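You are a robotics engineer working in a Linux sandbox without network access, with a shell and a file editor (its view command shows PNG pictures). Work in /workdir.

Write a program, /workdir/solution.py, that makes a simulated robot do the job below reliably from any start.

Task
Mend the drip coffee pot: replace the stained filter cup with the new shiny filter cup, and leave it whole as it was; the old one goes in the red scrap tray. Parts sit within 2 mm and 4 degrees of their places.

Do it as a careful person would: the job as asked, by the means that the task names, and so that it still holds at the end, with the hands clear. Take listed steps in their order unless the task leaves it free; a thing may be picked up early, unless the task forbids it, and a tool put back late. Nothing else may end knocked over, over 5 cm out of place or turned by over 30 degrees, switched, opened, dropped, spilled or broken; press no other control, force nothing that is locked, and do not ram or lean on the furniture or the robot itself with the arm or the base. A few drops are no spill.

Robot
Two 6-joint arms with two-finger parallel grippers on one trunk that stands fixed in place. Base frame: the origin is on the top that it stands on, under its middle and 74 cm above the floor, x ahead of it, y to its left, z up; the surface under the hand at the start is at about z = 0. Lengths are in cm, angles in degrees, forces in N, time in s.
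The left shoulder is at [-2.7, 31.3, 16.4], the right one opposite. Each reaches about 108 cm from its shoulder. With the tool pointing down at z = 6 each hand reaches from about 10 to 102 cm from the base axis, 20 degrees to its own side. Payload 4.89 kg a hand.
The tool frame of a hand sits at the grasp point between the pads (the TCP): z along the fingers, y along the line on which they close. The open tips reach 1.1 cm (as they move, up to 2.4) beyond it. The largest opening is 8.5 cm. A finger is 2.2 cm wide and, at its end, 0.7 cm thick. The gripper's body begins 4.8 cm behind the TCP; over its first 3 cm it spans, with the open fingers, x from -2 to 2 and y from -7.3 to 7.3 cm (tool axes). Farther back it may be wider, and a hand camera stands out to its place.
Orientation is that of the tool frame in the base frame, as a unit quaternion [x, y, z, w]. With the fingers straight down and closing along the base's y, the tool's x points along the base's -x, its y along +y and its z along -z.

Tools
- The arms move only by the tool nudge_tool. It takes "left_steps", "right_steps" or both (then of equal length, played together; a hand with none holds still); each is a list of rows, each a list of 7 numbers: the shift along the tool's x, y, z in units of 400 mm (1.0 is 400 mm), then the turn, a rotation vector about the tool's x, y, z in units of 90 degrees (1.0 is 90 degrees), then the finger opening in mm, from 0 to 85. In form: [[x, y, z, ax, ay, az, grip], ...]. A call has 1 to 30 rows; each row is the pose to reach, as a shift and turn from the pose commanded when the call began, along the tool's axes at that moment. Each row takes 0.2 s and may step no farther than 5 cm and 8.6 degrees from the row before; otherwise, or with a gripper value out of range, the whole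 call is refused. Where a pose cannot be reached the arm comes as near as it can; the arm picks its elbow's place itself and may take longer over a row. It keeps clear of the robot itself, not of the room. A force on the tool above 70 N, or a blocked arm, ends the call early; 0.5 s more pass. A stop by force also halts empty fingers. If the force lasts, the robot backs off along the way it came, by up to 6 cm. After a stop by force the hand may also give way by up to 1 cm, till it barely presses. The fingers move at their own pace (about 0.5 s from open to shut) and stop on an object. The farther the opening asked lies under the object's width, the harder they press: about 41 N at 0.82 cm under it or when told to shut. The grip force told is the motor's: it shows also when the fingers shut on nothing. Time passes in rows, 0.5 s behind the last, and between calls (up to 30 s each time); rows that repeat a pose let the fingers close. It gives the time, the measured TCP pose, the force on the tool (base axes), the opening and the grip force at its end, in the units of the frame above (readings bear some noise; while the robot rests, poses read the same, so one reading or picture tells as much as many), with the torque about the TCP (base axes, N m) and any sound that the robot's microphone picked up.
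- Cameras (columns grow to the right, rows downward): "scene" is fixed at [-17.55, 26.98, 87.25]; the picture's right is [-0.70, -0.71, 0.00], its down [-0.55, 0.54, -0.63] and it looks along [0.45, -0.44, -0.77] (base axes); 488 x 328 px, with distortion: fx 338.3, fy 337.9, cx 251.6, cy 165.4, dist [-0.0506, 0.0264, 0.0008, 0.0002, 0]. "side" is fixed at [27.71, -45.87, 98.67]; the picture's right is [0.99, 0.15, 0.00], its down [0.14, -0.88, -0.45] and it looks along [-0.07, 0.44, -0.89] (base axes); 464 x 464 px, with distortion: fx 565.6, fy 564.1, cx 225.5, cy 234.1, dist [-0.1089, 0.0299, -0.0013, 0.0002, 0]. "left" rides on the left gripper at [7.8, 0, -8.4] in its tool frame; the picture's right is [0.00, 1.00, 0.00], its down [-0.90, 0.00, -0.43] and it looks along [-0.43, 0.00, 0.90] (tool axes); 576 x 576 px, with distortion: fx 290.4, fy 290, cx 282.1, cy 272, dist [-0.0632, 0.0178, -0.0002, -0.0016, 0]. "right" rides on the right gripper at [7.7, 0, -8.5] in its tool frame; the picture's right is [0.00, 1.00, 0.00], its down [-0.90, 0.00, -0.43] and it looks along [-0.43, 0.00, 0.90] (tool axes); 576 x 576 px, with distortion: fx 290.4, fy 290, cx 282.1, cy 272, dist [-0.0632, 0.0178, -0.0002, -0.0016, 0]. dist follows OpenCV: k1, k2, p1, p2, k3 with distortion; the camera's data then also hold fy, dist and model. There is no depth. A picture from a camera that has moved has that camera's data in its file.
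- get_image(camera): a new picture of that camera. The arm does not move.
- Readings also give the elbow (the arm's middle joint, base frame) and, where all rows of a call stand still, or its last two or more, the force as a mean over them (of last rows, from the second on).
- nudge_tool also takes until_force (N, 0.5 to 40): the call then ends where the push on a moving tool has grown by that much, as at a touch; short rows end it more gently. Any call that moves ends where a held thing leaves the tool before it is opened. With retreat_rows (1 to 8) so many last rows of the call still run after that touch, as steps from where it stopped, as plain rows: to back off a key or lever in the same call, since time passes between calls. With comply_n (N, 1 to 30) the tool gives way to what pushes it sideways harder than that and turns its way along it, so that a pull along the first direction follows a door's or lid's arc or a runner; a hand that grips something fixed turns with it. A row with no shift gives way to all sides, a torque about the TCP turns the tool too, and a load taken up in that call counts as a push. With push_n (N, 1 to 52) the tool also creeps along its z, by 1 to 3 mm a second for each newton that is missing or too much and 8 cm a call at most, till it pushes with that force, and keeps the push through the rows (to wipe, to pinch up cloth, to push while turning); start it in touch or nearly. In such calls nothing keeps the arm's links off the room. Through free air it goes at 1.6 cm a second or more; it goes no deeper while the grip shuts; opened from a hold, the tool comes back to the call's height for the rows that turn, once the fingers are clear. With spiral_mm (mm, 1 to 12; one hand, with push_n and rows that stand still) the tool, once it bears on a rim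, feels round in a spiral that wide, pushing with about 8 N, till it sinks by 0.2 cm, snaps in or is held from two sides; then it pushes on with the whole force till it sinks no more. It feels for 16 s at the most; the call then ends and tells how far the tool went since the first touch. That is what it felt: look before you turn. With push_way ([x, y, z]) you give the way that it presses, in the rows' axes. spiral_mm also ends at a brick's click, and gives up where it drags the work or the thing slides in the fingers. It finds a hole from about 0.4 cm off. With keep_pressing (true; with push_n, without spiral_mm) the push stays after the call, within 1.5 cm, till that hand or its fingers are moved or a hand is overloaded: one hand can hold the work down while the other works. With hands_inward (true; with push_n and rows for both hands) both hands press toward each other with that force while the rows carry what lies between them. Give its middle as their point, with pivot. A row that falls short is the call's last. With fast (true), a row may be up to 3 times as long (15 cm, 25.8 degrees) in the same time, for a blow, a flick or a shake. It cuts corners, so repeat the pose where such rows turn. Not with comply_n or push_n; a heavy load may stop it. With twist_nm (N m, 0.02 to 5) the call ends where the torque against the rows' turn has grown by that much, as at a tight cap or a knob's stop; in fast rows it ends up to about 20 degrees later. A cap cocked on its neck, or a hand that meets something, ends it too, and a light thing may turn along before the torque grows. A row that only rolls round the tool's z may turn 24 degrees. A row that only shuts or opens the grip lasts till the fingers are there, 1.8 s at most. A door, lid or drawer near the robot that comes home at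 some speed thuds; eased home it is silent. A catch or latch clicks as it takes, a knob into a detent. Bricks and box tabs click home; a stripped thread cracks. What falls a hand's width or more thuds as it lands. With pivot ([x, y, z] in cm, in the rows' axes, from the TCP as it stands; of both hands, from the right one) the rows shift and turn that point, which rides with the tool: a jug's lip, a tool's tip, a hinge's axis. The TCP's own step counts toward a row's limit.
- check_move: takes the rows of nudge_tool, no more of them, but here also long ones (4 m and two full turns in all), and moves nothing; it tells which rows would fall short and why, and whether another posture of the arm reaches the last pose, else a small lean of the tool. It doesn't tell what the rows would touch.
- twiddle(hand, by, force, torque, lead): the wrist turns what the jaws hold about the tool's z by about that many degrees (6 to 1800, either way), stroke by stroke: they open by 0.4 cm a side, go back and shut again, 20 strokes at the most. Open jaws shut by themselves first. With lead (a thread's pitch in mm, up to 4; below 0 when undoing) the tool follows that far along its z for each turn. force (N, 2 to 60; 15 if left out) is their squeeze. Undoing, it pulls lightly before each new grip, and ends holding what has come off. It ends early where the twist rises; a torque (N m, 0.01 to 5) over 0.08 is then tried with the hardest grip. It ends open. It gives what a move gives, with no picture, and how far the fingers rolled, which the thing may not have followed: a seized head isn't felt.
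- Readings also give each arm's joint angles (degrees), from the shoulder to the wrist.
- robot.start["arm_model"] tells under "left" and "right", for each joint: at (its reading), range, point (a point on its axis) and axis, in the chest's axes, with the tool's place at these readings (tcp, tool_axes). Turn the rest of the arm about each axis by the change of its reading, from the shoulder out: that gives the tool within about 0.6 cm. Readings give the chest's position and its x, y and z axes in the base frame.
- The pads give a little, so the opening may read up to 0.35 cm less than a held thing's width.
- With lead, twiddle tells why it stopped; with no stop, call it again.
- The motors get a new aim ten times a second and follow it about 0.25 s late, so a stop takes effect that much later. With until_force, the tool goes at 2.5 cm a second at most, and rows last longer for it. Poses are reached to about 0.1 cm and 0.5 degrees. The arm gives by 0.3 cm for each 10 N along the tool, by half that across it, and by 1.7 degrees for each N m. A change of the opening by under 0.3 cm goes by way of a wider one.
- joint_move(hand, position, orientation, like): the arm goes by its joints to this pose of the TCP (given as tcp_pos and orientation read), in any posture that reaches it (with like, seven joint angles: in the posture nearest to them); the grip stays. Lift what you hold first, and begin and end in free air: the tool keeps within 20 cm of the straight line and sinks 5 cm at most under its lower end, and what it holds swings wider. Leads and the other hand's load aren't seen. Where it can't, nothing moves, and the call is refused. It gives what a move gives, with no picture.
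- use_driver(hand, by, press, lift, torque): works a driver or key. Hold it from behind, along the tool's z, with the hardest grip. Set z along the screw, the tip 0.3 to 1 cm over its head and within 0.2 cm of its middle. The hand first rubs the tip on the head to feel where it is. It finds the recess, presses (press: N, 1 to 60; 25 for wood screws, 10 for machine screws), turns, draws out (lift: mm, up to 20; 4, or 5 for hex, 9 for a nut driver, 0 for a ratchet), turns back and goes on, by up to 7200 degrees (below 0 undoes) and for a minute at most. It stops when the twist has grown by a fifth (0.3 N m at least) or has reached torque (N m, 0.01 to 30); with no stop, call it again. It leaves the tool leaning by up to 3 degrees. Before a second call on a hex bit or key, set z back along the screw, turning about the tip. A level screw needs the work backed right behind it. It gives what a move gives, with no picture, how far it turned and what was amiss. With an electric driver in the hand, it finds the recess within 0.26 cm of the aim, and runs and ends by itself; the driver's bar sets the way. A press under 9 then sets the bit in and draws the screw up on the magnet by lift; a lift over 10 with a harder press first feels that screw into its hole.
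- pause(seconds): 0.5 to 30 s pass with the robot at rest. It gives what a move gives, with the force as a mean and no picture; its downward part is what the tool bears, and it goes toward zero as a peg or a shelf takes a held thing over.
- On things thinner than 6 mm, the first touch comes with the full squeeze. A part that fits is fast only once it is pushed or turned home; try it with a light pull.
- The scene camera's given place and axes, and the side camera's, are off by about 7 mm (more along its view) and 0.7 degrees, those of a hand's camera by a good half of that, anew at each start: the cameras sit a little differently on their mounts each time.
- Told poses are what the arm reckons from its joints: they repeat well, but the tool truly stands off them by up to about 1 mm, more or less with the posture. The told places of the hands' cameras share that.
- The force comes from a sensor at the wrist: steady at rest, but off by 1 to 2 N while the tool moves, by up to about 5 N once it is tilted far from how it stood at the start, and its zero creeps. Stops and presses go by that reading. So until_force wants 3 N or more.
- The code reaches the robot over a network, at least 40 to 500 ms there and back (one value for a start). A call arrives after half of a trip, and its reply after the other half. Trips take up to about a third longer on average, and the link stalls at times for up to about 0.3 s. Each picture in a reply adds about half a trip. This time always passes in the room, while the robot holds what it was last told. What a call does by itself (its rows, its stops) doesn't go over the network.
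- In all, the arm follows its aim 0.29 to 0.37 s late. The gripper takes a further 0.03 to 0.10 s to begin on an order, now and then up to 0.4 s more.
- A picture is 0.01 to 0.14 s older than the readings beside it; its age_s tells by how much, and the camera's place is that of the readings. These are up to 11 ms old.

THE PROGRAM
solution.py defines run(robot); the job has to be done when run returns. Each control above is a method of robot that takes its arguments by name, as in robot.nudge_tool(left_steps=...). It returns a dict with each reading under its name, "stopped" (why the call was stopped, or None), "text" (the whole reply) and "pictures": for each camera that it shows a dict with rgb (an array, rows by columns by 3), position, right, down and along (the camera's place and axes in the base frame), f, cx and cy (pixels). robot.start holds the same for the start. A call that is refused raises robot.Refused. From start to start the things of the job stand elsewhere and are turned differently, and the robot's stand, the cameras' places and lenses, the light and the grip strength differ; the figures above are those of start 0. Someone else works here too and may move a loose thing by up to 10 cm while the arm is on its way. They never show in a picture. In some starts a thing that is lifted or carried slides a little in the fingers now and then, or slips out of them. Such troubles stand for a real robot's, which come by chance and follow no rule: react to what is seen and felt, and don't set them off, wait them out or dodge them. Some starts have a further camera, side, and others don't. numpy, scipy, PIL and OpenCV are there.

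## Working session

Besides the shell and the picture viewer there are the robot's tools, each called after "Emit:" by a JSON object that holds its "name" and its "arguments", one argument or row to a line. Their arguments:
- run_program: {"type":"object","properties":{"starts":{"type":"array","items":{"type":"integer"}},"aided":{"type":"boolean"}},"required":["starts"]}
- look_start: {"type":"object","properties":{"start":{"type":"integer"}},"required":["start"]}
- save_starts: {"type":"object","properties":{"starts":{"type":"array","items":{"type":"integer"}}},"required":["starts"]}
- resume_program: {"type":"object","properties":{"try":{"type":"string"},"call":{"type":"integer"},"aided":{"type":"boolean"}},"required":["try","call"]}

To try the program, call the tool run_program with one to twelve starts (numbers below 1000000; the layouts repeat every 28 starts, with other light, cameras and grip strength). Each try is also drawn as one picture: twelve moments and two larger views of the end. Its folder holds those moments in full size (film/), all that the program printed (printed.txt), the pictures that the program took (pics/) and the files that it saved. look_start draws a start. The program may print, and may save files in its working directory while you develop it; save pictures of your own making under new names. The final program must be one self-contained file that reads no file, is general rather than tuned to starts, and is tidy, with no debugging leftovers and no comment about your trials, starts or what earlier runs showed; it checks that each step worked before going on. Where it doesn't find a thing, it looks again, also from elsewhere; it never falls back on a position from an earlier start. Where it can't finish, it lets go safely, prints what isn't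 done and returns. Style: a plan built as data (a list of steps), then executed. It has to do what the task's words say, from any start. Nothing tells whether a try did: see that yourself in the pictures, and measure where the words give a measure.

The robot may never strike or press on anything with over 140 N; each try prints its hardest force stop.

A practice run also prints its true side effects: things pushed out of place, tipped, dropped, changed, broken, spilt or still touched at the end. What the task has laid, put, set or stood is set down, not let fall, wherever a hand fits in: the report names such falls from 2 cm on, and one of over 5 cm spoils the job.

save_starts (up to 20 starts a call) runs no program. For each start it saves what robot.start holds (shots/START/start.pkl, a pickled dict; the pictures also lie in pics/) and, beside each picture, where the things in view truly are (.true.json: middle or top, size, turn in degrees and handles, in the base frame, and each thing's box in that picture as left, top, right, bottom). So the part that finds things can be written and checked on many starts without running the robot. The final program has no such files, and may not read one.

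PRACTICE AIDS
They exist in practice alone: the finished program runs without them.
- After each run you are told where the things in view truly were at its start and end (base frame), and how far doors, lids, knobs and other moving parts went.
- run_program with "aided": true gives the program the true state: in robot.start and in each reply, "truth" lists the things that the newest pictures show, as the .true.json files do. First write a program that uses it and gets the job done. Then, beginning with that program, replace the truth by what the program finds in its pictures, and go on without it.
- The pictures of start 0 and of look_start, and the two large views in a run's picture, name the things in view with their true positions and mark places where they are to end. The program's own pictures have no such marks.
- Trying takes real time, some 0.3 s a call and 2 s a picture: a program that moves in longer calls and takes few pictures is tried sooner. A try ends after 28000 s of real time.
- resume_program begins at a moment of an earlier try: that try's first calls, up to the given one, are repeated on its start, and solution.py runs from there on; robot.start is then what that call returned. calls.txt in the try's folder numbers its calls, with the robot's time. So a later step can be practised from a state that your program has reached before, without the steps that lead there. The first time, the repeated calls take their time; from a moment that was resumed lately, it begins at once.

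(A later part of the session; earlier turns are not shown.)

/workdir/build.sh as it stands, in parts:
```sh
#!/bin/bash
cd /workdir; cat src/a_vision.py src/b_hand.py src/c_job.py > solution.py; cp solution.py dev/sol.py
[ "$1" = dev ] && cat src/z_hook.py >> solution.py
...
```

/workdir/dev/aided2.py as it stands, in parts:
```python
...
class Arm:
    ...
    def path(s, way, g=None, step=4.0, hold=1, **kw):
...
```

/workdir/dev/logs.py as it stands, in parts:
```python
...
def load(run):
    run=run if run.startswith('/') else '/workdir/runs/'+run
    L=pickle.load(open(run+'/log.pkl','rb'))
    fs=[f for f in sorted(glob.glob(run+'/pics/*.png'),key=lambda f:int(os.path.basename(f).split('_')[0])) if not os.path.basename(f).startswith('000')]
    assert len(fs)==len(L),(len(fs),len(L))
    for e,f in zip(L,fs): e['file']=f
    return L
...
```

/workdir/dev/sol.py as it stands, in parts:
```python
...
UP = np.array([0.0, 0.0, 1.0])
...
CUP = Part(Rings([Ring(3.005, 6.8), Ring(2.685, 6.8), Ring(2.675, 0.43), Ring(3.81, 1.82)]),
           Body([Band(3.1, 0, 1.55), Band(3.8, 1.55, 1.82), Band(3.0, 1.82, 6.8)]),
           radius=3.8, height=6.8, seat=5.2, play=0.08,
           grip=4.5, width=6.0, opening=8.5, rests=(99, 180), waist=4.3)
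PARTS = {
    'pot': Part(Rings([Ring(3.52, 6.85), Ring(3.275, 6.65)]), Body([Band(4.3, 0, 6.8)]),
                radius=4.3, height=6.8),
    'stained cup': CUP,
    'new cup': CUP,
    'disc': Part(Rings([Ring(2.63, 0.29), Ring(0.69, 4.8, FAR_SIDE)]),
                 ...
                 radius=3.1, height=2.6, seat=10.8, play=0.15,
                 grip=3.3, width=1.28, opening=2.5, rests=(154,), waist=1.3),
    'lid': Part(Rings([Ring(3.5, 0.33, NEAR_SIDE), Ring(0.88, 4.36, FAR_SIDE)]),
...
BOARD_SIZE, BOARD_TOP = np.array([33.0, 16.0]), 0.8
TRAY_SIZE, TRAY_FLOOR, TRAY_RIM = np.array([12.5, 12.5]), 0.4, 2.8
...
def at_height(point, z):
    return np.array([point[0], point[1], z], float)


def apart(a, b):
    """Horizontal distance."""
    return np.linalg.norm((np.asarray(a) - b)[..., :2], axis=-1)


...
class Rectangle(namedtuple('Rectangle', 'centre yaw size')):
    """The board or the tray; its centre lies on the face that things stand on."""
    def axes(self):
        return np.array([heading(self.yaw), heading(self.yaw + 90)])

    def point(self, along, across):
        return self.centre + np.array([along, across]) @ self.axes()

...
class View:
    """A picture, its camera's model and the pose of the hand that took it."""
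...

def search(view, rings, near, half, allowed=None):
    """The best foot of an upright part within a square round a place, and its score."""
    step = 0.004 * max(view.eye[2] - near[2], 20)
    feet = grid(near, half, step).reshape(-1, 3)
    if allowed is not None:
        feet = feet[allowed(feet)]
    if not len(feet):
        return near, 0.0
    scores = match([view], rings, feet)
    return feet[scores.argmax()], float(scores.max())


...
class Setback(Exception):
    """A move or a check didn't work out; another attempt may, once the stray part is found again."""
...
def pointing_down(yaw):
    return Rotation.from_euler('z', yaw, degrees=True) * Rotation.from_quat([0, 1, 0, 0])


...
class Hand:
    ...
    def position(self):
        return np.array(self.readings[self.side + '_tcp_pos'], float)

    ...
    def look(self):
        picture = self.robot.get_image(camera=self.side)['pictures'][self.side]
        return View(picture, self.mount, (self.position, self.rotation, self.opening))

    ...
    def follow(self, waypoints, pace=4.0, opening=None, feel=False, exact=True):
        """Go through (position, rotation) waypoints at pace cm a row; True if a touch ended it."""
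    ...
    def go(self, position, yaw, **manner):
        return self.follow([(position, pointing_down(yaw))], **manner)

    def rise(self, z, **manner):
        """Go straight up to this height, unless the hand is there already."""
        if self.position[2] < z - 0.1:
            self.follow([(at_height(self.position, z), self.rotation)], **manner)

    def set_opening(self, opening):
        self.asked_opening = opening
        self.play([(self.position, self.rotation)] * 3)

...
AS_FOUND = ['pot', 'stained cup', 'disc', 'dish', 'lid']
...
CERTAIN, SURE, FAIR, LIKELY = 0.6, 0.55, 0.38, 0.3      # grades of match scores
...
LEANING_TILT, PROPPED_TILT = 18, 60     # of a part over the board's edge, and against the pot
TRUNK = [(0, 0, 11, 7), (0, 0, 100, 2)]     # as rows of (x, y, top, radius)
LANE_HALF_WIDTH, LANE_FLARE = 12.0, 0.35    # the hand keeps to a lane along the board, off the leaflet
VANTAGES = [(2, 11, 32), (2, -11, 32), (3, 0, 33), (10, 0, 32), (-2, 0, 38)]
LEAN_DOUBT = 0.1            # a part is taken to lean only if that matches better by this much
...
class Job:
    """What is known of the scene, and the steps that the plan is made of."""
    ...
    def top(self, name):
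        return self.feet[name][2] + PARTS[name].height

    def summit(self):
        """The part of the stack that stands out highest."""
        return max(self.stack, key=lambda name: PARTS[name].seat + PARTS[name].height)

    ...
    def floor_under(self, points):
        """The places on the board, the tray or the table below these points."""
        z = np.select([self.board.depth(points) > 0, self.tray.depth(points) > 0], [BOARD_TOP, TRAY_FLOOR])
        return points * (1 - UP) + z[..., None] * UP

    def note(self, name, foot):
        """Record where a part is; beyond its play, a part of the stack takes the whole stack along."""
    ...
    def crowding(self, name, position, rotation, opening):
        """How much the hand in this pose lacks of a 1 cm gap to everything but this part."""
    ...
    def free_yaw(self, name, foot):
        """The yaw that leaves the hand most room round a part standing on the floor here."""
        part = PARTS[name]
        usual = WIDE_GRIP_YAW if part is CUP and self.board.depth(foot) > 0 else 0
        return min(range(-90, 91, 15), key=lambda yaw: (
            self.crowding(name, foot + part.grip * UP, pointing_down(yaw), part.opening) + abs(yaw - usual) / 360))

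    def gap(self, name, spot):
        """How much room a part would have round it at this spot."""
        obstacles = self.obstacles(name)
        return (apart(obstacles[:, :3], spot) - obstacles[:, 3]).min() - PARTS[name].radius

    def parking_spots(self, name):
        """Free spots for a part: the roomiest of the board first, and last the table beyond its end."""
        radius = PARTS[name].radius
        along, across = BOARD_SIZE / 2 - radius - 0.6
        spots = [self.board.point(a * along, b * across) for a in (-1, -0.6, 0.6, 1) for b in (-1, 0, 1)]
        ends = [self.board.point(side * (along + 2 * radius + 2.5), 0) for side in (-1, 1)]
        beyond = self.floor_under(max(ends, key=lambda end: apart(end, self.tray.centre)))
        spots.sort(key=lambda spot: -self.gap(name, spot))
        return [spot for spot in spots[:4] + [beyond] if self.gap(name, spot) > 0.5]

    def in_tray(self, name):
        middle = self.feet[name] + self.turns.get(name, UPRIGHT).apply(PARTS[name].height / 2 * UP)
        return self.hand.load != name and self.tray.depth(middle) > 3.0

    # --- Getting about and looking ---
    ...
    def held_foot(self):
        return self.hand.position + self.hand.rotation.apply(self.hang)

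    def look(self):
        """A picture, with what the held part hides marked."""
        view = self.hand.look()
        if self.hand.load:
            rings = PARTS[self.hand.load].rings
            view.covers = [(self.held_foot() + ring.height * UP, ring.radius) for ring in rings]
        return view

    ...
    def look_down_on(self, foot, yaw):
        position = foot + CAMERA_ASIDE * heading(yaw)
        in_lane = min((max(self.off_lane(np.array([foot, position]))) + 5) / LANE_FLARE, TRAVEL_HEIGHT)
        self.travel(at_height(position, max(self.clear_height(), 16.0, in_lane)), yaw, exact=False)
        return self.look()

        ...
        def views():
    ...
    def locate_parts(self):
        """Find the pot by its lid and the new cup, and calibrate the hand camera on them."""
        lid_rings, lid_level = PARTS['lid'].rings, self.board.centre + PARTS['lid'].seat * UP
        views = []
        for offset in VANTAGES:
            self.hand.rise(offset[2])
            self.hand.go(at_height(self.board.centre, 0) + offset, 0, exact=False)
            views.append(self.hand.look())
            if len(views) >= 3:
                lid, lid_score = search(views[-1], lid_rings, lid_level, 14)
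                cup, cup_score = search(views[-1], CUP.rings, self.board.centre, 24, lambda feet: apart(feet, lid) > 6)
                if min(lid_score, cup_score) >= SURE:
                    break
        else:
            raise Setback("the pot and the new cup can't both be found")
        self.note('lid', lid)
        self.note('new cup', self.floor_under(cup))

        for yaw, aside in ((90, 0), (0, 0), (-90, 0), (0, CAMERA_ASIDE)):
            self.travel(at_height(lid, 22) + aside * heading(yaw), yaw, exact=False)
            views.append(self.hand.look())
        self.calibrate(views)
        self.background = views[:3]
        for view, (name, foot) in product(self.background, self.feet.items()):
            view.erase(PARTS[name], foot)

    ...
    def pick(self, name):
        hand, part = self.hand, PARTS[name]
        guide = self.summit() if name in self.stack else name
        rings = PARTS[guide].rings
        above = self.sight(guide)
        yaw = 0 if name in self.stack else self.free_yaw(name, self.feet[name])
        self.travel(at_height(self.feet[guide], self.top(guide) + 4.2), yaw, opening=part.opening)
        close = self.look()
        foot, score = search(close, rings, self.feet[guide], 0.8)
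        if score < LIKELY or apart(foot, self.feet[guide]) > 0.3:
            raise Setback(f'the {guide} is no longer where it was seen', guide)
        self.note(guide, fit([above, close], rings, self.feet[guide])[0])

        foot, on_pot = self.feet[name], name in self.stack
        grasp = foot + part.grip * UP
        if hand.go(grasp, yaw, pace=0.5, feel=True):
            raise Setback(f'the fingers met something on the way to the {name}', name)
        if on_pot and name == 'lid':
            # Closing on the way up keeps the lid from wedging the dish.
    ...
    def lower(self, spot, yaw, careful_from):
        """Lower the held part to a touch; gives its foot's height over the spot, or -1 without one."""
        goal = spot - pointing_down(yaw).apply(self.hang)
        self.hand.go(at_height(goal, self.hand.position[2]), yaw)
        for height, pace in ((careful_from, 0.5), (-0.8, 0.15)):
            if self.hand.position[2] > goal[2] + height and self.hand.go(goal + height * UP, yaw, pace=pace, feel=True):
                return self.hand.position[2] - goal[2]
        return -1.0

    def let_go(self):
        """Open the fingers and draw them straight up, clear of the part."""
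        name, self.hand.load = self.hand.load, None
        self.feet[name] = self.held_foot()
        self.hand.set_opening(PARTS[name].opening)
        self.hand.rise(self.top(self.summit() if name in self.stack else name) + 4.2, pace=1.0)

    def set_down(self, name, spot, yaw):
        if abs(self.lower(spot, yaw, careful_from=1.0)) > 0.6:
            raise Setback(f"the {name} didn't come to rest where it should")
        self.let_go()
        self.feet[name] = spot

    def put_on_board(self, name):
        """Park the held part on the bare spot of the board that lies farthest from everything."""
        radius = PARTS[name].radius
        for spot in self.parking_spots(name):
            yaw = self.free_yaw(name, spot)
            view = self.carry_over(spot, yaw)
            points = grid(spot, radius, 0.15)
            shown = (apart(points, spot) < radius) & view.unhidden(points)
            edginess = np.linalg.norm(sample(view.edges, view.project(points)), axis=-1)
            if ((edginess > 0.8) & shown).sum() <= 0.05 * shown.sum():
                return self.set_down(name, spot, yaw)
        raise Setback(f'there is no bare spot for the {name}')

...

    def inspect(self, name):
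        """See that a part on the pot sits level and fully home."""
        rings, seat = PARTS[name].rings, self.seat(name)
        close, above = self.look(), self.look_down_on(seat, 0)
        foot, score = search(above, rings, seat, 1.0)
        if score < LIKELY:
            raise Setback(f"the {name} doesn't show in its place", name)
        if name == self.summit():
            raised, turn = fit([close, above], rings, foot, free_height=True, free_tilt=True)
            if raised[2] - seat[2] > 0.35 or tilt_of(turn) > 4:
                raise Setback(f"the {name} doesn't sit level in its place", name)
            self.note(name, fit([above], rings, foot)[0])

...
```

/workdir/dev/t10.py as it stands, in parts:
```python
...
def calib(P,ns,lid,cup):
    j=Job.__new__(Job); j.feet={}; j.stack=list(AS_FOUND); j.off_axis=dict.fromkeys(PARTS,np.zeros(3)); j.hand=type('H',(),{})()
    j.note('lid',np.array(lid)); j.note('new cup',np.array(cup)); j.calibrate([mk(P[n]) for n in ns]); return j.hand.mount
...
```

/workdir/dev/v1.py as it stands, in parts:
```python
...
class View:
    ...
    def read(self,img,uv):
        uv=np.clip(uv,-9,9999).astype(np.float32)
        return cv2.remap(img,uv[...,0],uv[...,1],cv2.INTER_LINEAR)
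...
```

View /workdir/pics/tA.png

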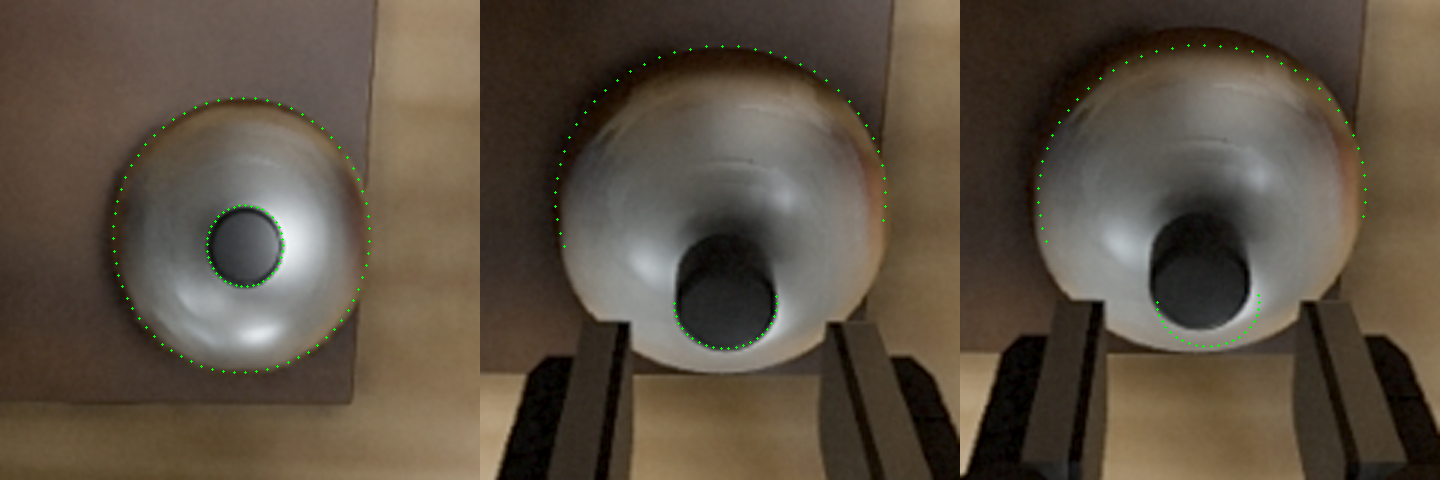

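```bash
cd /workdir; python - <<'EOF'
def rep(a,b):
    global s
    assert s.count(a)==1,(s.count(a),a)
    s=s.replace(a,b)
p='src/a_vision.py'; s=open(p).read()
rep("width=1.28, opening=2.5","width=1.28, opening=2.0")
open(p,'w').write(s)
p='src/c_job.py'; s=open(p).read()
rep("TRUNK = [(0, 0, 11, 7), (0, 0, 100, 2)]     # as rows of (x, y, top, radius)\n",
    "TRUNK = [(0, 0, 11, 7), (0, 0, 100, 2)]     # as rows of (x, y, top, radius)\nTRUNK_BERTH = 16.0          # nearer than this the trunk's foot comes between the camera and a part\n")
a=s.index('    def parking_spots'); b=s.index('    def in_tray')
s=s[:a]+'''    def parking_spots(self, name):
        """Free spots for a part: the roomiest of the board first, then of the table beyond its far end."""
        def roomiest(alongs, count):
            spots = [self.floor_under(self.board.point(a, b)) for a in alongs for b in (-across, 0, across)]
            free = [spot for spot in spots if self.gap(name, spot) > 0.6 and apart(spot, 0) > TRUNK_BERTH]
            return sorted(free, key=lambda spot: -self.gap(name, spot))[:count]

        radius = PARTS[name].radius
        along, across = BOARD_SIZE / 2 - radius - 0.6
        far_end = np.sign((self.board.centre - self.tray.centre) @ self.board.axes()[0])
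        beyond = far_end * (BOARD_SIZE[0] / 2 + radius + 2)
        return roomiest(along * np.array([-1, -0.6, 0.6, 1]), 4) + roomiest([beyond], 2)

'''+s[b:]
rep('''        foot, score = search(close, rings, self.feet[guide], 0.8)
        if score < LIKELY or apart(foot, self.feet[guide]) > 0.3:
''','''        here, nearby = (search(close, rings, self.feet[guide], half)[1] for half in (0.16, 0.8))
        if here < max(LIKELY, nearby - 0.1):
''')
a=s.index('    def let_go'); b=s.index('    def put_on_board')
s=s[:a]+'''    def let_go(self):
        """Open the fingers and draw them straight up; gives a view of the part that they have left."""
        hand, release = self.hand, (self.hand.position, self.hand.rotation)
        name, hand.load = hand.load, None
        part, self.feet[name] = PARTS[name], self.held_foot()
        for opening in (part.opening, part.width + 0.35):
            if hand.position[2] > release[0][2] + 1:
                hand.follow([release], pace=0.5, feel=True)
            hand.set_opening(opening)
            hand.rise(self.top(self.summit() if name in self.stack else name) + 4.2, pace=1.0)
            view = self.look()
            left, lifted = (search(view, part.rings, foot, 0.3)[1] for foot in (self.feet[name], self.held_foot()))
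            if lifted < max(left, SURE):
                return view
        raise Setback(f'the {name} clings to the fingers', name)

    def set_down(self, name, spot, yaw):
        if abs(self.lower(spot, yaw, careful_from=1.0)) > 0.6:
            raise Setback(f"the {name} didn't come to rest where it should")
        view = self.let_go()
        self.feet[name] = spot
        if search(view, PARTS[name].rings, spot, 1.0)[1] < LIKELY:
            raise Setback(f"the {name} doesn't show where it was set down", name)

'''+s[b:]
rep('''"""Park the held part on the bare spot of the board that lies farthest from everything."""''','''"""Park the held part on the first free spot that is seen to be bare."""''')
rep('''                self.let_go()
                self.note(name, self.feet[name])
                return self.inspect(name)
''','''                close = self.let_go()
                self.note(name, self.feet[name])
                return self.inspect(name, close)
''')
rep("    def inspect(self, name):","    def inspect(self, name, close):")
rep("        close, above = self.look(), self.look_down_on(seat, 0)\n","        above = self.look_down_on(seat, 0)\n")
rep('''                cup, cup_score = search(views[-1], CUP.rings, self.board.centre, 24, lambda feet: apart(feet, lid) > 6)
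''','''                cup, cup_score = search(views[-1], CUP.rings, self.board.centre, 24, away_from=lid)
''')
rep('''        for height, pace in ((careful_from, 0.5), (-0.8, 0.15)):
            if self.hand.position[2] > goal[2] + height and self.hand.go(goal + height * UP, yaw, pace=pace, feel=True):
''','''        for aim, pace in ((goal + careful_from * UP, 0.5), (goal - 0.8 * UP, 0.15)):
            if self.hand.position[2] > aim[2] and self.hand.go(aim, yaw, pace=pace, feel=True):
''')
open(p,'w').write(s)
p='src/a_vision.py'; s=open(p).read()
rep("def search(view, rings, near, half, allowed=None):","def search(view, rings, near, half, away_from=None):")
rep('''    if allowed is not None:
        feet = feet[allowed(feet)]
    if not len(feet):
        return near, 0.0
''','''    if away_from is not None:
        feet = feet[apart(feet, away_from) > 6]
''')
open(p,'w').write(s)
EOF
./build.sh dev; cat > dev/t11.py <<'EOF'
import sys,glob,os; sys.path[:0]=['dev']
from sol import *; from logs import *; import t10
from collections import defaultdict
np.set_printoptions(precision=2,suppress=True,linewidth=200)
R=defaultdict(list)
for f in sorted(glob.glob('runs/01[5-9]*/log.pkl')+glob.glob('runs/02*/log.pkl')):
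    L=load(f.split('/')[1])
    for e in L:
        if e['tag'].endswith('inspect/look'):
            n=e['stack'][-1]; Q=Rotation.from_quat(e['q']); v=View(pic(e),e['mount'],(e['p'],Q,e['opening']))
            R[n].append([search(v,PARTS[n].rings,x,0.3)[1] for x in (e['feet'][n],e['p']+Q.apply(e['hang']))])
for n,r in R.items(): r=np.array(r); print(n,len(r),'left min/med',r[:,0].min().round(2),np.median(r[:,0]).round(2),'lifted max',r[:,1].max().round(2))
P=t10.views('023_start111'); m=t10.calib(P,[7,9,13,16,18,21,23],[25.7,-11.5,12.2],[28.7,-23.9,.8]); v=t10.mk(P[67],m,2.5)
print('clinging',search(v,PARTS['dish'].rings,v.hand[0]+v.hand[1].apply([0,0,3.3]),0.3))
# parking allocation
for name,c,yaw,tray,cup,side in (('A15',(15.7,-11.5),90,(17,15),(18.7,-23.9),1),('A16',(15.9,-10.7),90,(16.3,16.1),(18.8,-23.1),1),('A22',(21.8,-11.4),88,(26,14),(24.4,-23.8),1),('A26',(25.7,-11.5),90,(29,15),(28.7,-23.9),1),('B',(39.3,-3.5),90,(37,-33),(36.3,8.9),-1)):
    j=Job.__new__(Job); j.board=Rectangle(at_height(c,.8),yaw,BOARD_SIZE); j.tray=Rectangle(at_height(tray,.4),0,TRAY_SIZE); j.feet={}; j.stack=list(AS_FOUND); j.off_axis=dict.fromkeys(PARTS,np.zeros(3))
    H=lambda y:type('H',(),dict(load=None,base=np.array([6,y,0.])))(); j.hands={'left':H(42),'right':H(-42)}; j.hand=j.hands['left']
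    j.note('lid',at_height(c,12.2)); j.note('new cup',at_height(cup,.8)); o=[]
    for n in('lid','dish','disc'):
        j.stack.remove(n); S=j.parking_spots(n); j.feet[n]=S[0]; y=j.free_yaw(n,S[0]); o.append('%s %s gap %.1f yaw %d crowd %.1f (%d)'%(n,S[0].round(1),j.gap(n,S[0]),y,j.crowding(n,S[0]+PARTS[n].grip*UP,pointing_down(y),2.5),len(S)))
    print(name,*o,'cup yaw',j.free_yaw('new cup',j.feet['new cup']),sep=' | ')
EOF
python dev/t11.py
```

```text
1438 solution.py
new cup 26 left min/med 0.85 0.9 lifted max 0.2
disc 25 left min/med 0.38 0.46 lifted max 0.46
dish 23 left min/med 0.71 0.79 lifted max 0.17
lid 22 left min/med 0.67 0.78 lifted max 0.4
clinging (array([ 33.08, -11.41,  13.48]), 0.6363312795817748)
A15 | lid [19.6  0.9  0.8] gap 2.3 yaw 0 crowd 0.0 (2) | dish [ 20.  -33.1   0. ] gap 2.4 yaw -30 crowd 5.8 (1) | disc [ 10.9 -24.8   0.8] gap 1.4 yaw 0 crowd 2.7 (2) | cup yaw | -45
A16 | lid [19.8  1.7  0.8] gap 2.3 yaw 0 crowd 0.0 (2) | dish [ 20.2 -32.3   0. ] gap 2.4 yaw -15 crowd 5.8 (2) | disc [ 11.1 -24.    0.8] gap 1.3 yaw 0 crowd 2.7 (2) | cup yaw | -45
A22 | lid [18.3  1.1  0.8] gap 2.3 yaw -15 crowd 0.0 (5) | dish [26.5  1.2  0.8] gap 1.6 yaw 0 crowd 0.0 (3) | disc [ 16.5 -24.5   0.8] gap 1.5 yaw 0 crowd 2.7 (4) | cup yaw | -45
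A26 | lid [29.6  0.9  0.8] gap 2.3 yaw 0 crowd 0.0 (5) | dish [21.4  1.3  0.8] gap 1.6 yaw 0 crowd 0.0 (3) | disc [ 20.9 -24.8   0.8] gap 1.4 yaw 0 crowd 1.2 (4) | cup yaw | -45
B | lid [ 43.2 -15.9   0.8] gap 2.3 yaw 0 crowd 0.0 (5) | dish [ 35.  -16.3   0.8] gap 1.6 yaw 0 crowd 0.0 (3) | disc [44.1  9.8  0.8] gap 1.4 yaw 0 crowd 0.0 (4) | cup yaw | -90
```

Emit:
{"name": "run_program", "arguments": {
  "starts": [19,22,24,25,27,18],
  "aided": true
}}

```text
start 19: the program ran to its end; ended at 316 s after 151 calls; force stops 0; side effects: none; picture: runs/030_start19/film.png
truly, at the start (base frame, cm): drip pot middle [15.7, -11.6, 4.2], turned -90.0 degrees; shiny filter cup middle [18.7, -23.9, 4.2], turned -180.0 degrees; drip pot lid middle [15.7, -11.5, 14.5], turned -90.0 degrees; stained filter cup middle [15.7, -11.5, 9.4], turned -90.0 degrees; scrap top [16.5, 15.3, 0.4], turned -75.0 degrees; dial middle [70.0, -14.0, 20.8], turned to 0.0 degrees (shut 0.0, open 355.0); kitchen timer middle [70.0, -14.0, 17.7], turned 0.0 degrees; drip coffee pot leaflet middle [39.0, -4.5, 13.3], turned -100.0 degrees; empty can middle [87.0, -10.0, 21.9], turned 0.0 degrees; empty can middle [84.0, -23.0, 21.9], turned 0.0 degrees; kitchen scale middle [73.0, -40.0, 16.9], turned 0.0 degrees; kitchen scale tare button middle [78.5, -48.6, 17.9], slid to -0.0 (shut 0.0, open 0.2)
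truly, at the end (base frame, cm): drip pot middle [15.7, -11.6, 4.2], turned -90.0 degrees; shiny filter cup middle [15.7, -11.6, 9.4], turned -90.0 degrees; coffee press disc middle [15.2, -33.4, 2.5], turned -120.0 degrees; water spreader dish middle [11.2, -24.7, 2.1], turned -89.0 degrees; drip pot lid middle [19.3, 0.6, 3.1], turned -90.0 degrees; stained filter cup middle [16.6, 14.8, 3.8], turned -91.0 degrees; scrap top [16.5, 15.3, 0.4], turned -75.0 degrees; coffee board middle [15.7, -11.5, 0.4], turned -90.0 degrees
truly, parts that move: dial turns from 0 (shut) to 355 (open) degrees: 0 at the start, 0 to 0 on the way, 0 at the end; kitchen scale tare button slides from 0 (shut) to 2 (open) mm: -0 at the start, -0 to -0 on the way, -0 at the end; bag clip jaw turns from 0 (shut) to 110 (open) degrees: -0 at the start, -0 to -0 on the way, -0 at the end
put the press disc back: the disc is no longer where it was seen @115
put the press disc back: the arm fell short of its goal @126
put the press disc back: the arm fell short of its goal @129
put the press disc back: the arm fell short of its goal @132
put the press disc back: the arm fell short of its goal @135
put the press disc back: the arm fell short of its goal @138
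put the press disc back: the arm fell short of its goal @141
put the press disc back: the arm fell short of its goal @144
put the press disc back: the arm fell short of its goal @147
put the press disc back: the arm fell short of its goal @150
Not done: put the press disc back; put the spreader dish back; put the lid back @151

start 22: the program ran to its end; ended at 343 s after 182 calls; force stops 0; side effects: none; picture: runs/030_start22/film.png
truly, at the start (base frame, cm): drip pot middle [15.7, -11.6, 4.2], turned -90.0 degrees; shiny filter cup middle [18.7, -23.9, 4.2], turned 180.0 degrees; drip pot lid middle [15.7, -11.5, 14.5], turned -90.0 degrees; stained filter cup middle [15.7, -11.5, 9.4], turned -90.0 degrees; scrap top [16.5, 18.0, 0.4], turned -126.0 degrees; drip coffee pot leaflet middle [37.8, -17.3, 13.3], turned -98.0 degrees; dial middle [70.0, -14.0, 20.8], turned to 0.0 degrees (shut 0.0, open 355.0); kitchen timer middle [70.0, -14.0, 17.7], turned 0.0 degrees; kitchen scale middle [73.0, -40.0, 16.9], turned 0.0 degrees; coffee board middle [15.7, -11.5, 0.4], turned -90.0 degrees
truly, at the end (base frame, cm): drip pot middle [15.7, -11.6, 4.2], turned -90.0 degrees; shiny filter cup middle [15.6, -11.5, 9.4], turned -90.0 degrees; drip pot lid middle [15.6, -11.5, 14.5], turned -94.0 degrees; stained filter cup middle [16.7, 17.7, 3.8], turned -89.0 degrees; scrap top [16.5, 18.0, 0.4], turned -126.0 degrees; drip coffee pot leaflet middle [37.8, -17.3, 13.3], turned -98.0 degrees; coffee board middle [15.7, -11.5, 0.4], turned -90.0 degrees
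truly, parts that move: dial turns from 0 (shut) to 355 (open) degrees: 0 at the start, 0 to 0 on the way, 0 at the end; bag clip jaw turns from 0 (shut) to 110 (open) degrees: -0 at the start, -0 to -0 on the way, -0 at the end
Done: the pot is whole with the new cup, and the stained cup is in the tray. @182

start 24: the program ran to its end; ended at 349 s after 173 calls; force stops 0; side effects: none; picture: runs/030_start24/film.png
truly, at the start (base frame, cm): drip pot middle [15.7, -11.6, 4.2], turned -90.0 degrees; shiny filter cup middle [18.7, -23.9, 4.2], turned -180.0 degrees; drip pot lid middle [15.7, -11.5, 14.5], turned -90.0 degrees; stained filter cup middle [15.7, -11.5, 9.4], turned -90.0 degrees; scrap top [17.4, 15.1, 0.4], turned -76.0 degrees; drip coffee pot leaflet middle [39.8, -11.1, 13.3], turned -80.0 degrees; dial middle [70.0, -14.0, 20.8], turned to 0.0 degrees (shut 0.0, open 355.0); kitchen timer middle [70.0, -14.0, 17.7], turned 0.0 degrees; kitchen scale middle [73.0, -40.0, 16.9], turned 0.0 degrees; coffee board middle [15.7, -11.5, 0.4], turned -90.0 degrees; red scrap tray middle [17.4, 15.1, 1.4], turned -76.0 degrees
truly, at the end (base frame, cm): drip pot middle [15.7, -11.7, 4.2], turned -90.0 degrees; shiny filter cup middle [15.7, -11.6, 9.4], turned -91.0 degrees; drip pot lid middle [15.7, -11.6, 14.5], turned -90.0 degrees; stained filter cup middle [17.5, 14.8, 3.8], turned -90.0 degrees; scrap top [17.4, 15.1, 0.4], turned -76.0 degrees; drip coffee pot leaflet middle [39.8, -11.1, 13.3], turned -80.0 degrees; coffee board middle [15.7, -11.5, 0.4], turned -90.0 degrees
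truly, parts that move: dial turns from 0 (shut) to 355 (open) degrees: 0 at the start, 0 to 0 on the way, 0 at the end; bag clip jaw turns from 0 (shut) to 110 (open) degrees: -0 at the start, -0 to -0 on the way, -0 at the end
Done: the pot is whole with the new cup, and the stained cup is in the tray. @173

start 25: the program ran to its end; ended at 448 s after 260 calls; force stops 0; side effects: wj filter is still touched; picture: runs/030_start25/film.png
truly, at the start (base frame, cm): drip pot middle [15.9, -10.8, 4.2], turned -90.0 degrees; shiny filter cup middle [18.8, -23.1, 4.2], turned 180.0 degrees; drip pot lid middle [15.9, -10.7, 14.5], turned -90.0 degrees; stained filter cup middle [15.9, -10.7, 9.4], turned -90.0 degrees; scrap top [16.3, 16.1, 0.4], turned -75.0 degrees; drip coffee pot leaflet middle [38.1, -13.0, 13.3], turned -91.0 degrees; kitchen scale middle [73.0, -40.0, 16.9], turned 0.0 degrees; kitchen scale tare button middle [78.5, -48.6, 17.9], slid to -0.0 (shut 0.0, open 0.2); dial middle [70.0, -14.0, 20.8], turned to 0.0 degrees (shut 0.0, open 355.0); kitchen timer middle [70.0, -14.0, 17.7], turned 0.0 degrees; coffee board middle [15.9, -10.7, 0.4], turned -90.0 degrees
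truly, at the end (base frame, cm): drip pot middle [19.3, -22.4, 4.2], turned -168.0 degrees; shiny filter cup middle [19.4, -22.4, 10.6], turned -101.0 degrees; coffee press disc middle [11.2, -23.7, 3.3], turned -90.0 degrees; water spreader dish middle [20.3, -32.0, 1.3], turned -104.0 degrees; drip pot lid middle [19.8, 2.1, 3.1], turned -90.0 degrees; stained filter cup middle [16.4, 15.8, 3.8], turned -90.0 degrees; scrap top [16.3, 16.1, 0.4], turned -75.0 degrees; coffee board middle [15.8, -10.7, 0.4], turned -90.0 degrees; drip coffee pot leaflet middle [38.1, -13.0, 13.3], turned -91.0 degrees; red scrap tray middle [16.3, 16.1, 1.4], turned -75.0 degrees
truly, parts that move: kitchen scale tare button slides from 0 (shut) to 2 (open) mm: -0 at the start, -0 to -0 on the way, -0 at the end; dial turns from 0 (shut) to 355 (open) degrees: 0 at the start, 0 to 0 on the way, 0 at the end; bag clip jaw turns from 0 (shut) to 110 (open) degrees: -0 at the start, -0 to -0 on the way, -0 at the end
fit the new cup: there is no bare spot for the new cup @122
fit the new cup: the pot isn't as it was left @124
fit the new cup: there is no bare spot for the new cup @146
fit the new cup: there is no bare spot for the new cup @161
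fit the new cup: there is no bare spot for the new cup @176
fit the new cup: there is no bare spot for the new cup @188
fit the new cup: there is no bare spot for the new cup @200
fit the new cup: there is no bare spot for the new cup @221
fit the new cup: there is no bare spot for the new cup @242
fit the new cup: there is no bare spot for the new cup @260
take the hand clear: there is no bare spot for the new cup @260
take the hand clear: there is no bare spot for the new cup @260
take the hand clear: there is no bare spot for the new cup @260
take the hand clear: there is no bare spot for the new cup @260
take the hand clear: there is no bare spot for the new cup @260
take the hand clear: there is no bare spot for the new cup @260
take the hand clear: there is no bare spot for the new cup @260
take the hand clear: there is no bare spot for the new cup @260
take the hand clear: there is no bare spot for the new cup @260
take the hand clear: there is no bare spot for the new cup @260
Not done: fit the new cup; put the press disc back; put the spreader dish back; put the lid back @260

start 27: the program ran to its end; ended at 320 s after 173 calls; force stops 0; side effects: none; picture: runs/030_start27/film.png
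truly, at the start (base frame, cm): drip pot middle [25.7, -11.6, 4.2], turned -90.0 degrees; shiny filter cup middle [28.7, -23.9, 4.2], turned -180.0 degrees; drip pot lid middle [25.7, -11.5, 14.5], turned -90.0 degrees; stained filter cup middle [25.7, -11.5, 9.4], turned -90.0 degrees; scrap top [30.4, 14.9, 0.4], turned -92.0 degrees; dial middle [80.0, -14.0, 20.8], turned to 0.0 degrees (shut 0.0, open 355.0); kitchen timer middle [80.0, -14.0, 17.7], turned 0.0 degrees; drip coffee pot leaflet middle [47.7, -21.0, 13.3], turned -87.0 degrees; kitchen scale middle [83.0, -40.0, 16.9], turned 0.0 degrees; empty can middle [97.0, -10.0, 21.9], turned 0.0 degrees; kitchen scale tare button middle [88.5, -48.6, 17.9], slid to -0.0 (shut 0.0, open 0.2); empty can middle [94.0, -23.0, 21.9], turned 0.0 degrees; red scrap tray middle [30.4, 14.9, 1.4], turned -92.0 degrees
truly, at the end (base frame, cm): drip pot middle [25.7, -11.7, 4.2], turned -90.0 degrees; shiny filter cup middle [25.7, -11.6, 9.4], turned -90.0 degrees; drip pot lid middle [25.7, -11.6, 14.5], turned -91.0 degrees; stained filter cup middle [30.6, 14.6, 3.8], turned -91.0 degrees; scrap top [30.4, 14.9, 0.4], turned -92.0 degrees; drip coffee pot leaflet middle [47.7, -21.0, 13.3], turned -87.0 degrees; coffee board middle [25.7, -11.5, 0.4], turned -90.0 degrees
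truly, parts that move: dial turns from 0 (shut) to 355 (open) degrees: 0 at the start, 0 to 0 on the way, 0 at the end; kitchen scale tare button slides from 0 (shut) to 2 (open) mm: -0 at the start, -0 to -0 on the way, -0 at the end; bag clip jaw turns from 0 (shut) to 110 (open) degrees: -0 at the start, -0 to -0 on the way, -0 at the end
Done: the pot is whole with the new cup, and the stained cup is in the tray. @173

start 18: the program ran to its end; ended at 305 s after 173 calls; force stops 0; side effects: none; picture: runs/030_start18/film.png
truly, at the start (base frame, cm): drip pot middle [39.3, -3.4, 4.2], turned 90.0 degrees; shiny filter cup middle [36.3, 8.9, 4.2], turned 0.0 degrees; drip pot lid middle [39.3, -3.5, 14.5], turned 90.0 degrees; stained filter cup middle [39.3, -3.5, 9.4], turned 90.0 degrees; scrap top [38.7, -31.8, 0.4], turned 110.0 degrees; red scrap tray middle [38.7, -31.8, 1.4], turned 110.0 degrees; coffee board middle [39.3, -3.5, 0.4], turned 90.0 degrees
truly, at the end (base frame, cm): drip pot middle [39.3, -3.4, 4.2], turned 90.0 degrees; shiny filter cup middle [39.3, -3.5, 9.4], turned 90.0 degrees; drip pot lid middle [39.3, -3.4, 14.5], turned 90.0 degrees; stained filter cup middle [38.9, -31.5, 3.8], turned 90.0 degrees; scrap top [38.7, -31.8, 0.4], turned 110.0 degrees; coffee board middle [39.3, -3.5, 0.4], turned 90.0 degrees; drip coffee pot leaflet middle [16.9, 0.0, 13.3], turned 89.0 degrees
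truly, parts that move: bag clip jaw turns from 0 (shut) to 110 (open) degrees: -0 at the start, -0 to -0 on the way, -0 at the end
Done: the pot is whole with the new cup, and the stained cup is in the tray. @173
```

```bash
cd /workdir; grep -n "" runs/030_start19/trace.txt | grep -v " fit .* n[35]" | sed -n '/put_on_board.*\[ *15\./,+16p' | cut -c1-190 | head -20; echo ...; grep -v " fit .* n[35]\|views_round" runs/030_start19/trace.txt | grep -B9 -A16 "no longer" | cut -c1-190
```

```text
...
     fit stained cup n1 [ 15.66 -11.58   6.02] d [0.02 0.04 0.02] tilt 0.0
112 pick/sight/look_down_on/travel t258 [ 26.32 -36.49  17.  ] err [-0.08  0.01 -0.09] yaw -30 op 8.52 F [-0.1, 0.5, -0.1]   
113 PIC 33 transfer/pick/sight/look_down_on/look
     search disc half 2.0 d [0. 0. 0.] score 0.86
     fit disc n1 [ 20.23 -32.98  -0.  ] d [-0.03  0.01 -0.  ] tilt 0.0
114 pick/travel t262 [ 20.23 -32.98   9.2 ] err [-0.04  0.01 -0.04] yaw -15 op 2.37 F [-0.1, 0.3, 0.2]   
115 PIC 34 transfer/pick/look
     search disc half 0.16 d [0.08 0.16 0.  ] score 0.07
     search disc half 0.8 d [0.08 0.24 0.  ] score 0.07
!!! put the press disc back: the disc is no longer where it was seen
116 recover t265 [ 20.19 -32.97  17.  ] err [-0.01  0.02  0.03] yaw -15 op 2.37 F [-0.2, 0.0, -0.4]   
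117 find_again/seek t268 [ 20.18 -32.95  17.03] err [ 0.    0.   -0.02] yaw -15 op 8.52 F [-0.2, 0.4, -0.6]   
     best_poses 0.85 [ 15.18 -33.43   0.  ] t0 | 0.24 [ 21.22 -25.37   0.8 ] t0 | 0.23 [ 15.59 -18.03   0.8 ] t0
  FOUND disc middle [ 15.18 -33.43   2.5 ] tilt 0 bearing 0 ['pot', 'new cup'] TRUE ([15.2, -33.4, 2.5], 0)
124 pick/sight/look_down_on/travel t283 [ 15.18 -40.43  17.  ] err [ 1.01  8.09 15.96] yaw -65 op 8.52 F [0.1, 0.7, -0.6]   
125 PIC 38 transfer/pick/sight/look_down_on/look
     search disc half 2.0 d [0. 0. 0.] score 0.86
     fit disc n1 [ 15.17 -33.42  -0.  ] d [-0.01  0.02 -0.  ] tilt 0.0
126 pick/travel t286 [ 15.17 -33.42   9.2 ] err [ 1.01  1.07 23.77] yaw -65 op 2.31 F [0.2, 0.6, -0.9]   
!!! put the press disc back: the arm fell short of its goal
127 pick/sight/look_down_on/travel t287 [ 15.17 -40.42  17.  ] err [ 1.01  8.07 15.97] yaw -65 op 2.31 F [0.2, 0.6, -0.6]   
128 PIC 39 transfer/pick/sight/look_down_on/look
     search disc half 2.0 d [0. 0. 0.] score 0.86
     fit disc n1 [ 15.17 -33.41  -0.  ] d [ 0.    0.01 -0.  ] tilt 0.0
129 pick/travel t289 [ 15.17 -33.41   9.2 ] err [ 1.    1.06 23.77] yaw -65 op 2.31 F [0.2, 0.4, -0.8]   
!!! put the press disc back: the arm fell short of its goal
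```

```bash
cd /workdir; grep -v " fit .* n[35]\|views_round" runs/030_start25/trace.txt | awk '/^9[0-9] |^1[0-9][0-9] /{f=1} f' | head -84 | cut -c1-200
```

```text
92 pick/sight/look_down_on/travel t200 [ 18.68 -30.19  16.  ] err [-0.07 -0.   -0.04] yaw -90 op 8.48 F [-0.4, 0.1, 0.6]   
93 PIC 27 transfer/pick/sight/look_down_on/look
     search stained cup half 2.0 d [0.   0.09 0.  ] score 0.89
     fit stained cup n1 [ 18.71 -23.13   0.8 ] d [ 0.02 -0.04  0.  ] tilt 0.0
94 pick/travel t202 [ 18.71 -23.13  11.8 ] err [-0.01  0.02  0.01] yaw -90 op 8.48 F [-0.4, 0.4, 0.4]   
95 PIC 28 transfer/pick/look
     search stained cup half 0.16 d [0. 0. 0.] score 0.84
     search stained cup half 0.8 d [0. 0. 0.] score 0.84
     fit stained cup n2 [ 18.71 -23.13   0.81] d [ 0.   -0.    0.01] tilt 0.0
96 pick t206 [ 18.71 -23.13   5.31] err [-0.02 -0.02  0.01] yaw -90 op 8.48 F [-0.2, 0.5, 0.2]   
97 pick t208 [ 18.69 -23.15   5.32] err [-0.03  0.01  0.06] yaw -90 op 6.0 F [-0.4, -0.1, 0.6]   
98 pick t210 [ 18.71 -23.13   6.38] err [ 0.04  0.01 -0.03] yaw -90 op 6.0 F [-0.3, 0.5, -1.1]  HELD err [-0.06 -0.01 -0.02] tilt 0 
99 pick t212 [ 18.71 -23.13  14.47] err [0.01 0.03 0.02] yaw -90 op 6.0 F [0.1, 0.3, -0.3]  HELD err [-0.09 -0.09  2.52] tilt 0 
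100 put_on_pot/insert/sight/look_down_on/travel t216 [ 22.7  -10.71  16.  ] err [-0.02 -0.08  0.01] yaw -1 op 6.0 F [-0.3, -0.4, -0.3]  HELD err [-0.03  0.02  2.54] tilt 0 
101 PIC 29 transfer/put_on_pot/insert/sight/look_down_on/look
     search pot half 2.0 d [ 0.   -0.09  0.  ] score 0.91
     fit pot n1 [ 15.72 -10.76   0.81] d [0.03 0.05 0.01] tilt 0.0
102 put_on_pot/insert/carry_over/travel t219 [ 15.73 -10.76  14.47] err [ 0.02 -0.01 -0.05] yaw 0 op 6.0 F [0.5, 0.0, -0.3]  HELD err [-0.05  0.    2.45] tilt 0 
103 PIC 30 transfer/put_on_pot/insert/carry_over/look
     search pot half 1.0 d [0.   0.44 0.  ] score 0.72
104 put_on_pot/insert/lower t221 [ 15.73 -10.76  14.42] err [ 0.01 -0.03 -0.01] yaw -0 op 6.0 F [-0.2, 0.3, 0.0]  HELD err [-0.05 -0.07  2.54] tilt 1 
105 put_on_pot/insert/lower t223 [ 15.73 -10.76  12.67] err [ 0.03 -0.05  0.39] yaw -0 op 6.0 F [0.0, 0.6, 1.2] stopped in row 5 (left hand):  HELD err [ 0.07 -0.    2.49] tilt 0 
  LOWER new cup 2.49 hang [0.01 0.   4.57]
106 put_on_pot/insert t224 [ 15.76 -10.81  14.47] err [-0.02  0.06  0.02] yaw -0 op 6.0 F [-0.1, 0.0, -0.5]  HELD err [ 0.05 -0.03  2.52] tilt 0 
107 put_on_pot/insert/sight/look_down_on/travel t226 [ 22.72 -10.76  16.  ] err [ 0.03  0.   -0.05] yaw -0 op 6.0 F [-0.5, 0.0, -0.6]  HELD err [ 0.06 -0.04  2.48] tilt 0 
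108 PIC 31 transfer/put_on_pot/insert/sight/look_down_on/look
     search pot half 2.0 d [0. 0. 0.] score 0.92
     fit pot n1 [ 15.73 -10.78   0.81] d [ 0.01 -0.01  0.01] tilt 0.0
109 put_on_pot/insert/carry_over/travel t229 [ 15.74 -10.78  14.47] err [ 0.04 -0.06  0.06] yaw -0 op 6.0 F [0.2, 0.2, -0.1]  HELD err [ 0.04 -0.07  2.46] tilt 0 
110 PIC 32 transfer/put_on_pot/insert/carry_over/look
     search pot half 1.0 d [0.   0.45 0.  ] score 0.70
111 put_on_pot/insert/lower t231 [ 15.74 -10.78  14.53] err [-0.   -0.01 -0.06] yaw 0 op 6.0 F [-0.4, 0.1, -0.5]  HELD err [ 0.04 -0.07  2.5 ] tilt 0 
112 put_on_pot/insert/lower t233 [ 15.74 -10.78  12.67] err [0.03 0.01 0.37] yaw 0 op 6.0 F [-0.1, 0.1, 0.7] stopped in row 5 (left hand):  HELD err [0.07 0.01 2.47] tilt 0 
  LOWER new cup 2.47 hang [0.01 0.   4.57]
113 put_on_pot/insert t234 [ 15.77 -10.77  14.47] err [-0.03  0.03 -0.07] yaw 0 op 6.0 F [0.0, 0.4, -0.8]  HELD err [0.03 0.04 2.43] tilt 0 
114 put_on_pot/insert/sight/look_down_on/travel t237 [ 22.73 -10.78  16.  ] err [-0.02 -0.03  0.04] yaw -0 op 6.0 F [-0.5, 0.1, -0.6]  HELD err [0.   0.01 2.47] tilt 0 
115 PIC 33 transfer/put_on_pot/insert/sight/look_down_on/look
     search pot half 2.0 d [0. 0. 0.] score 0.94
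     fit pot n1 [ 15.72 -10.76   0.81] d [-0.01  0.02  0.01] tilt 0.0
116 put_on_pot/insert/carry_over/travel t239 [ 15.81 -10.76  14.47] err [ 0.   -0.02 -0.04] yaw -0 op 6.0 F [0.0, 0.5, -0.1]  HELD err [ 0.   -0.01  2.46] tilt 0 
117 PIC 34 transfer/put_on_pot/insert/carry_over/look
     search pot half 1.0 d [0.   0.35 0.  ] score 0.69
118 put_on_pot/insert/lower t241 [ 15.81 -10.76  14.43] err [ 0.03 -0.01  0.08] yaw -0 op 6.0 F [-0.2, 0.2, -0.2]  HELD err [ 0.04 -0.05  2.44] tilt 0 
119 put_on_pot/insert/lower t243 [ 15.81 -10.76  12.67] err [ 0.03 -0.04  0.34] yaw 0 op 6.0 F [-0.1, 0.2, 1.3] stopped in row 5 (left hand):  HELD err [ 0.03 -0.02  2.44] tilt 0 
  LOWER new cup 2.44 hang [0.01 0.   4.57]
120 put_on_pot/insert t245 [ 15.84 -10.8   14.47] err [-0.03  0.04 -0.03] yaw 0 op 6.0 F [-0.2, 0.1, -0.6]  HELD err [0.   0.02 2.47] tilt 0 
121 put_on_pot/put_on_board/carry_over/travel t249 [ 19.45 -22.55  14.47] err [ 0.   -0.01  0.08] yaw -90 op 6.0 F [0.1, 2.1, 0.9]  HELD err [-0.04 -0.07  2.48] tilt 1 
122 PIC 35 transfer/put_on_pot/put_on_board/carry_over/look
!!! fit the new cup: there is no bare spot for the new cup
123 put_on_pot/insert/sight/look_down_on/travel t253 [ 22.72 -10.76  16.  ] err [ 0.01 -0.01  0.  ] yaw -0 op 6.0 F [-0.5, 0.4, -0.7]  HELD err [ 0.01 -0.04  2.53] tilt 1 
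124 PIC 36 transfer/put_on_pot/insert/sight/look_down_on/look
     search pot half 2.0 d [0.47 0.   0.  ] score 0.13
!!! fit the new cup: the pot isn't as it was left
     best_poses 0.71 [ 19.13 -22.43   0.8 ] t0
131 find_again/seek/look_down_on/travel t270 [ 26.13 -26.43  16.  ] err [0.01 0.04 0.03] yaw 0 op 6.0 F [-0.2, 0.3, -0.6]  HELD err [ 0.03 -0.08  2.46] tilt 0 
132 PIC 40 transfer/find_again/seek/look_down_on/look
133 find_again/seek/look_down_on/travel t272 [ 26.13 -18.43  16.  ] err [ 0.07 -0.04 -0.01] yaw -0 op 6.0 F [-0.4, 0.2, -0.2]  HELD err [-0.01 -0.09  2.42] tilt 0 
134 PIC 41 transfer/find_again/seek/look_down_on/look
     best_poses 0.80 [ 19.37 -22.38   0.82] t0
  FOUND pot middle [ 19.37 -22.38   4.2 ] tilt 0 bearing 0 ['pot'] TRUE ([19.4, -22.3, 4.2], 0)
135 put_on_pot/insert/sight/look_down_on/travel t275 [ 26.37 -22.38  16.  ] err [-0.03 -0.   -0.05] yaw 0 op 6.0 F [0.1, 0.6, -0.2]  HELD err [ 0.03 -0.07  2.48] tilt 0 
136 PIC 42 transfer/put_on_pot/insert/sight/look_down_on/look
     search pot half 2.0 d [0. 0. 0.] score 0.90
     fit pot n1 [ 19.35 -22.37   0.81] d [-0.01  0.01  0.01] tilt 0.0
137 put_on_pot/insert/carry_over/travel t278 [ 19.36 -22.37  14.47] err [0.03 0.03 0.04] yaw -0 op 6.0 F [-0.2, 0.3, -0.7]  HELD err [-0.04 -0.03  2.44] tilt 0 
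138 PIC 43 transfer/put_on_pot/insert/carry_over/look
     search pot half 1.0 d [0.   0.53 0.  ] score 0.73
139 put_on_pot/insert/sight/look_down_on/travel t280 [ 26.35 -22.37  16.  ] err [0.04 0.03 0.05] yaw 0 op 6.0 F [-0.3, -0.1, -0.1]  HELD err [ 0.01 -0.03  2.48] tilt 0 
140 PIC 44 transfer/put_on_pot/insert/sight/look_down_on/look
     search pot half 2.0 d [0. 0. 0.] score 0.91
     fit pot n1 [ 19.37 -22.37   0.81] d [ 0.01 -0.01  0.01] tilt 0.0
141 put_on_pot/insert/carry_over/travel t283 [ 19.37 -22.37  14.47] err [-0.1  -0.03  0.11] yaw -0 op 6.0 F [0.5, 0.6, 2.5]  HELD err [ 0.04 -0.03  2.51] tilt 1 
142 PIC 45 transfer/put_on_pot/insert/carry_over/look
     search pot half 1.0 d [-0.09  0.54  0.  ] score 0.74
143 put_on_pot/insert/sight/look_down_on/travel t286 [ 26.37 -22.37  16.  ] err [ 0.05  0.02 -0.1 ] yaw 0 op 6.0 F [0.0, 0.1, -0.8]  HELD err [ 0.03 -0.05  2.43] tilt 0 
144 PIC 46 transfer/put_on_pot/insert/sight/look_down_on/look
     search pot half 2.0 d [0. 0. 0.] score 0.92
     fit pot n1 [ 19.37 -22.38   0.8 ] d [ 0.   -0.01  0.  ] tilt 0.0
145 put_on_pot/insert/carry_over/travel t288 [ 19.46 -22.38  14.47] err [0.   0.07 0.02] yaw -0 op 6.0 F [-0.1, 0.0, 0.0]  HELD err [ 0.02 -0.    2.52] tilt 1 
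146 PIC 47 transfer/put_on_pot/insert/carry_over/look
     search pot half 1.0 d [0.   0.62 0.  ] score 0.76
!!! fit the new cup: there is no bare spot for the new cup
147 put_on_pot/insert/sight/look_down_on/travel t291 [ 26.37 -22.38  16.  ] err [-0.08 -0.02  0.02] yaw 0 op 6.0 F [-0.1, 0.4, -0.8]  HELD err [0.01 0.   2.45] tilt 0 
148 PIC 48 transfer/put_on_pot/insert/sight/look_down_on/look
```

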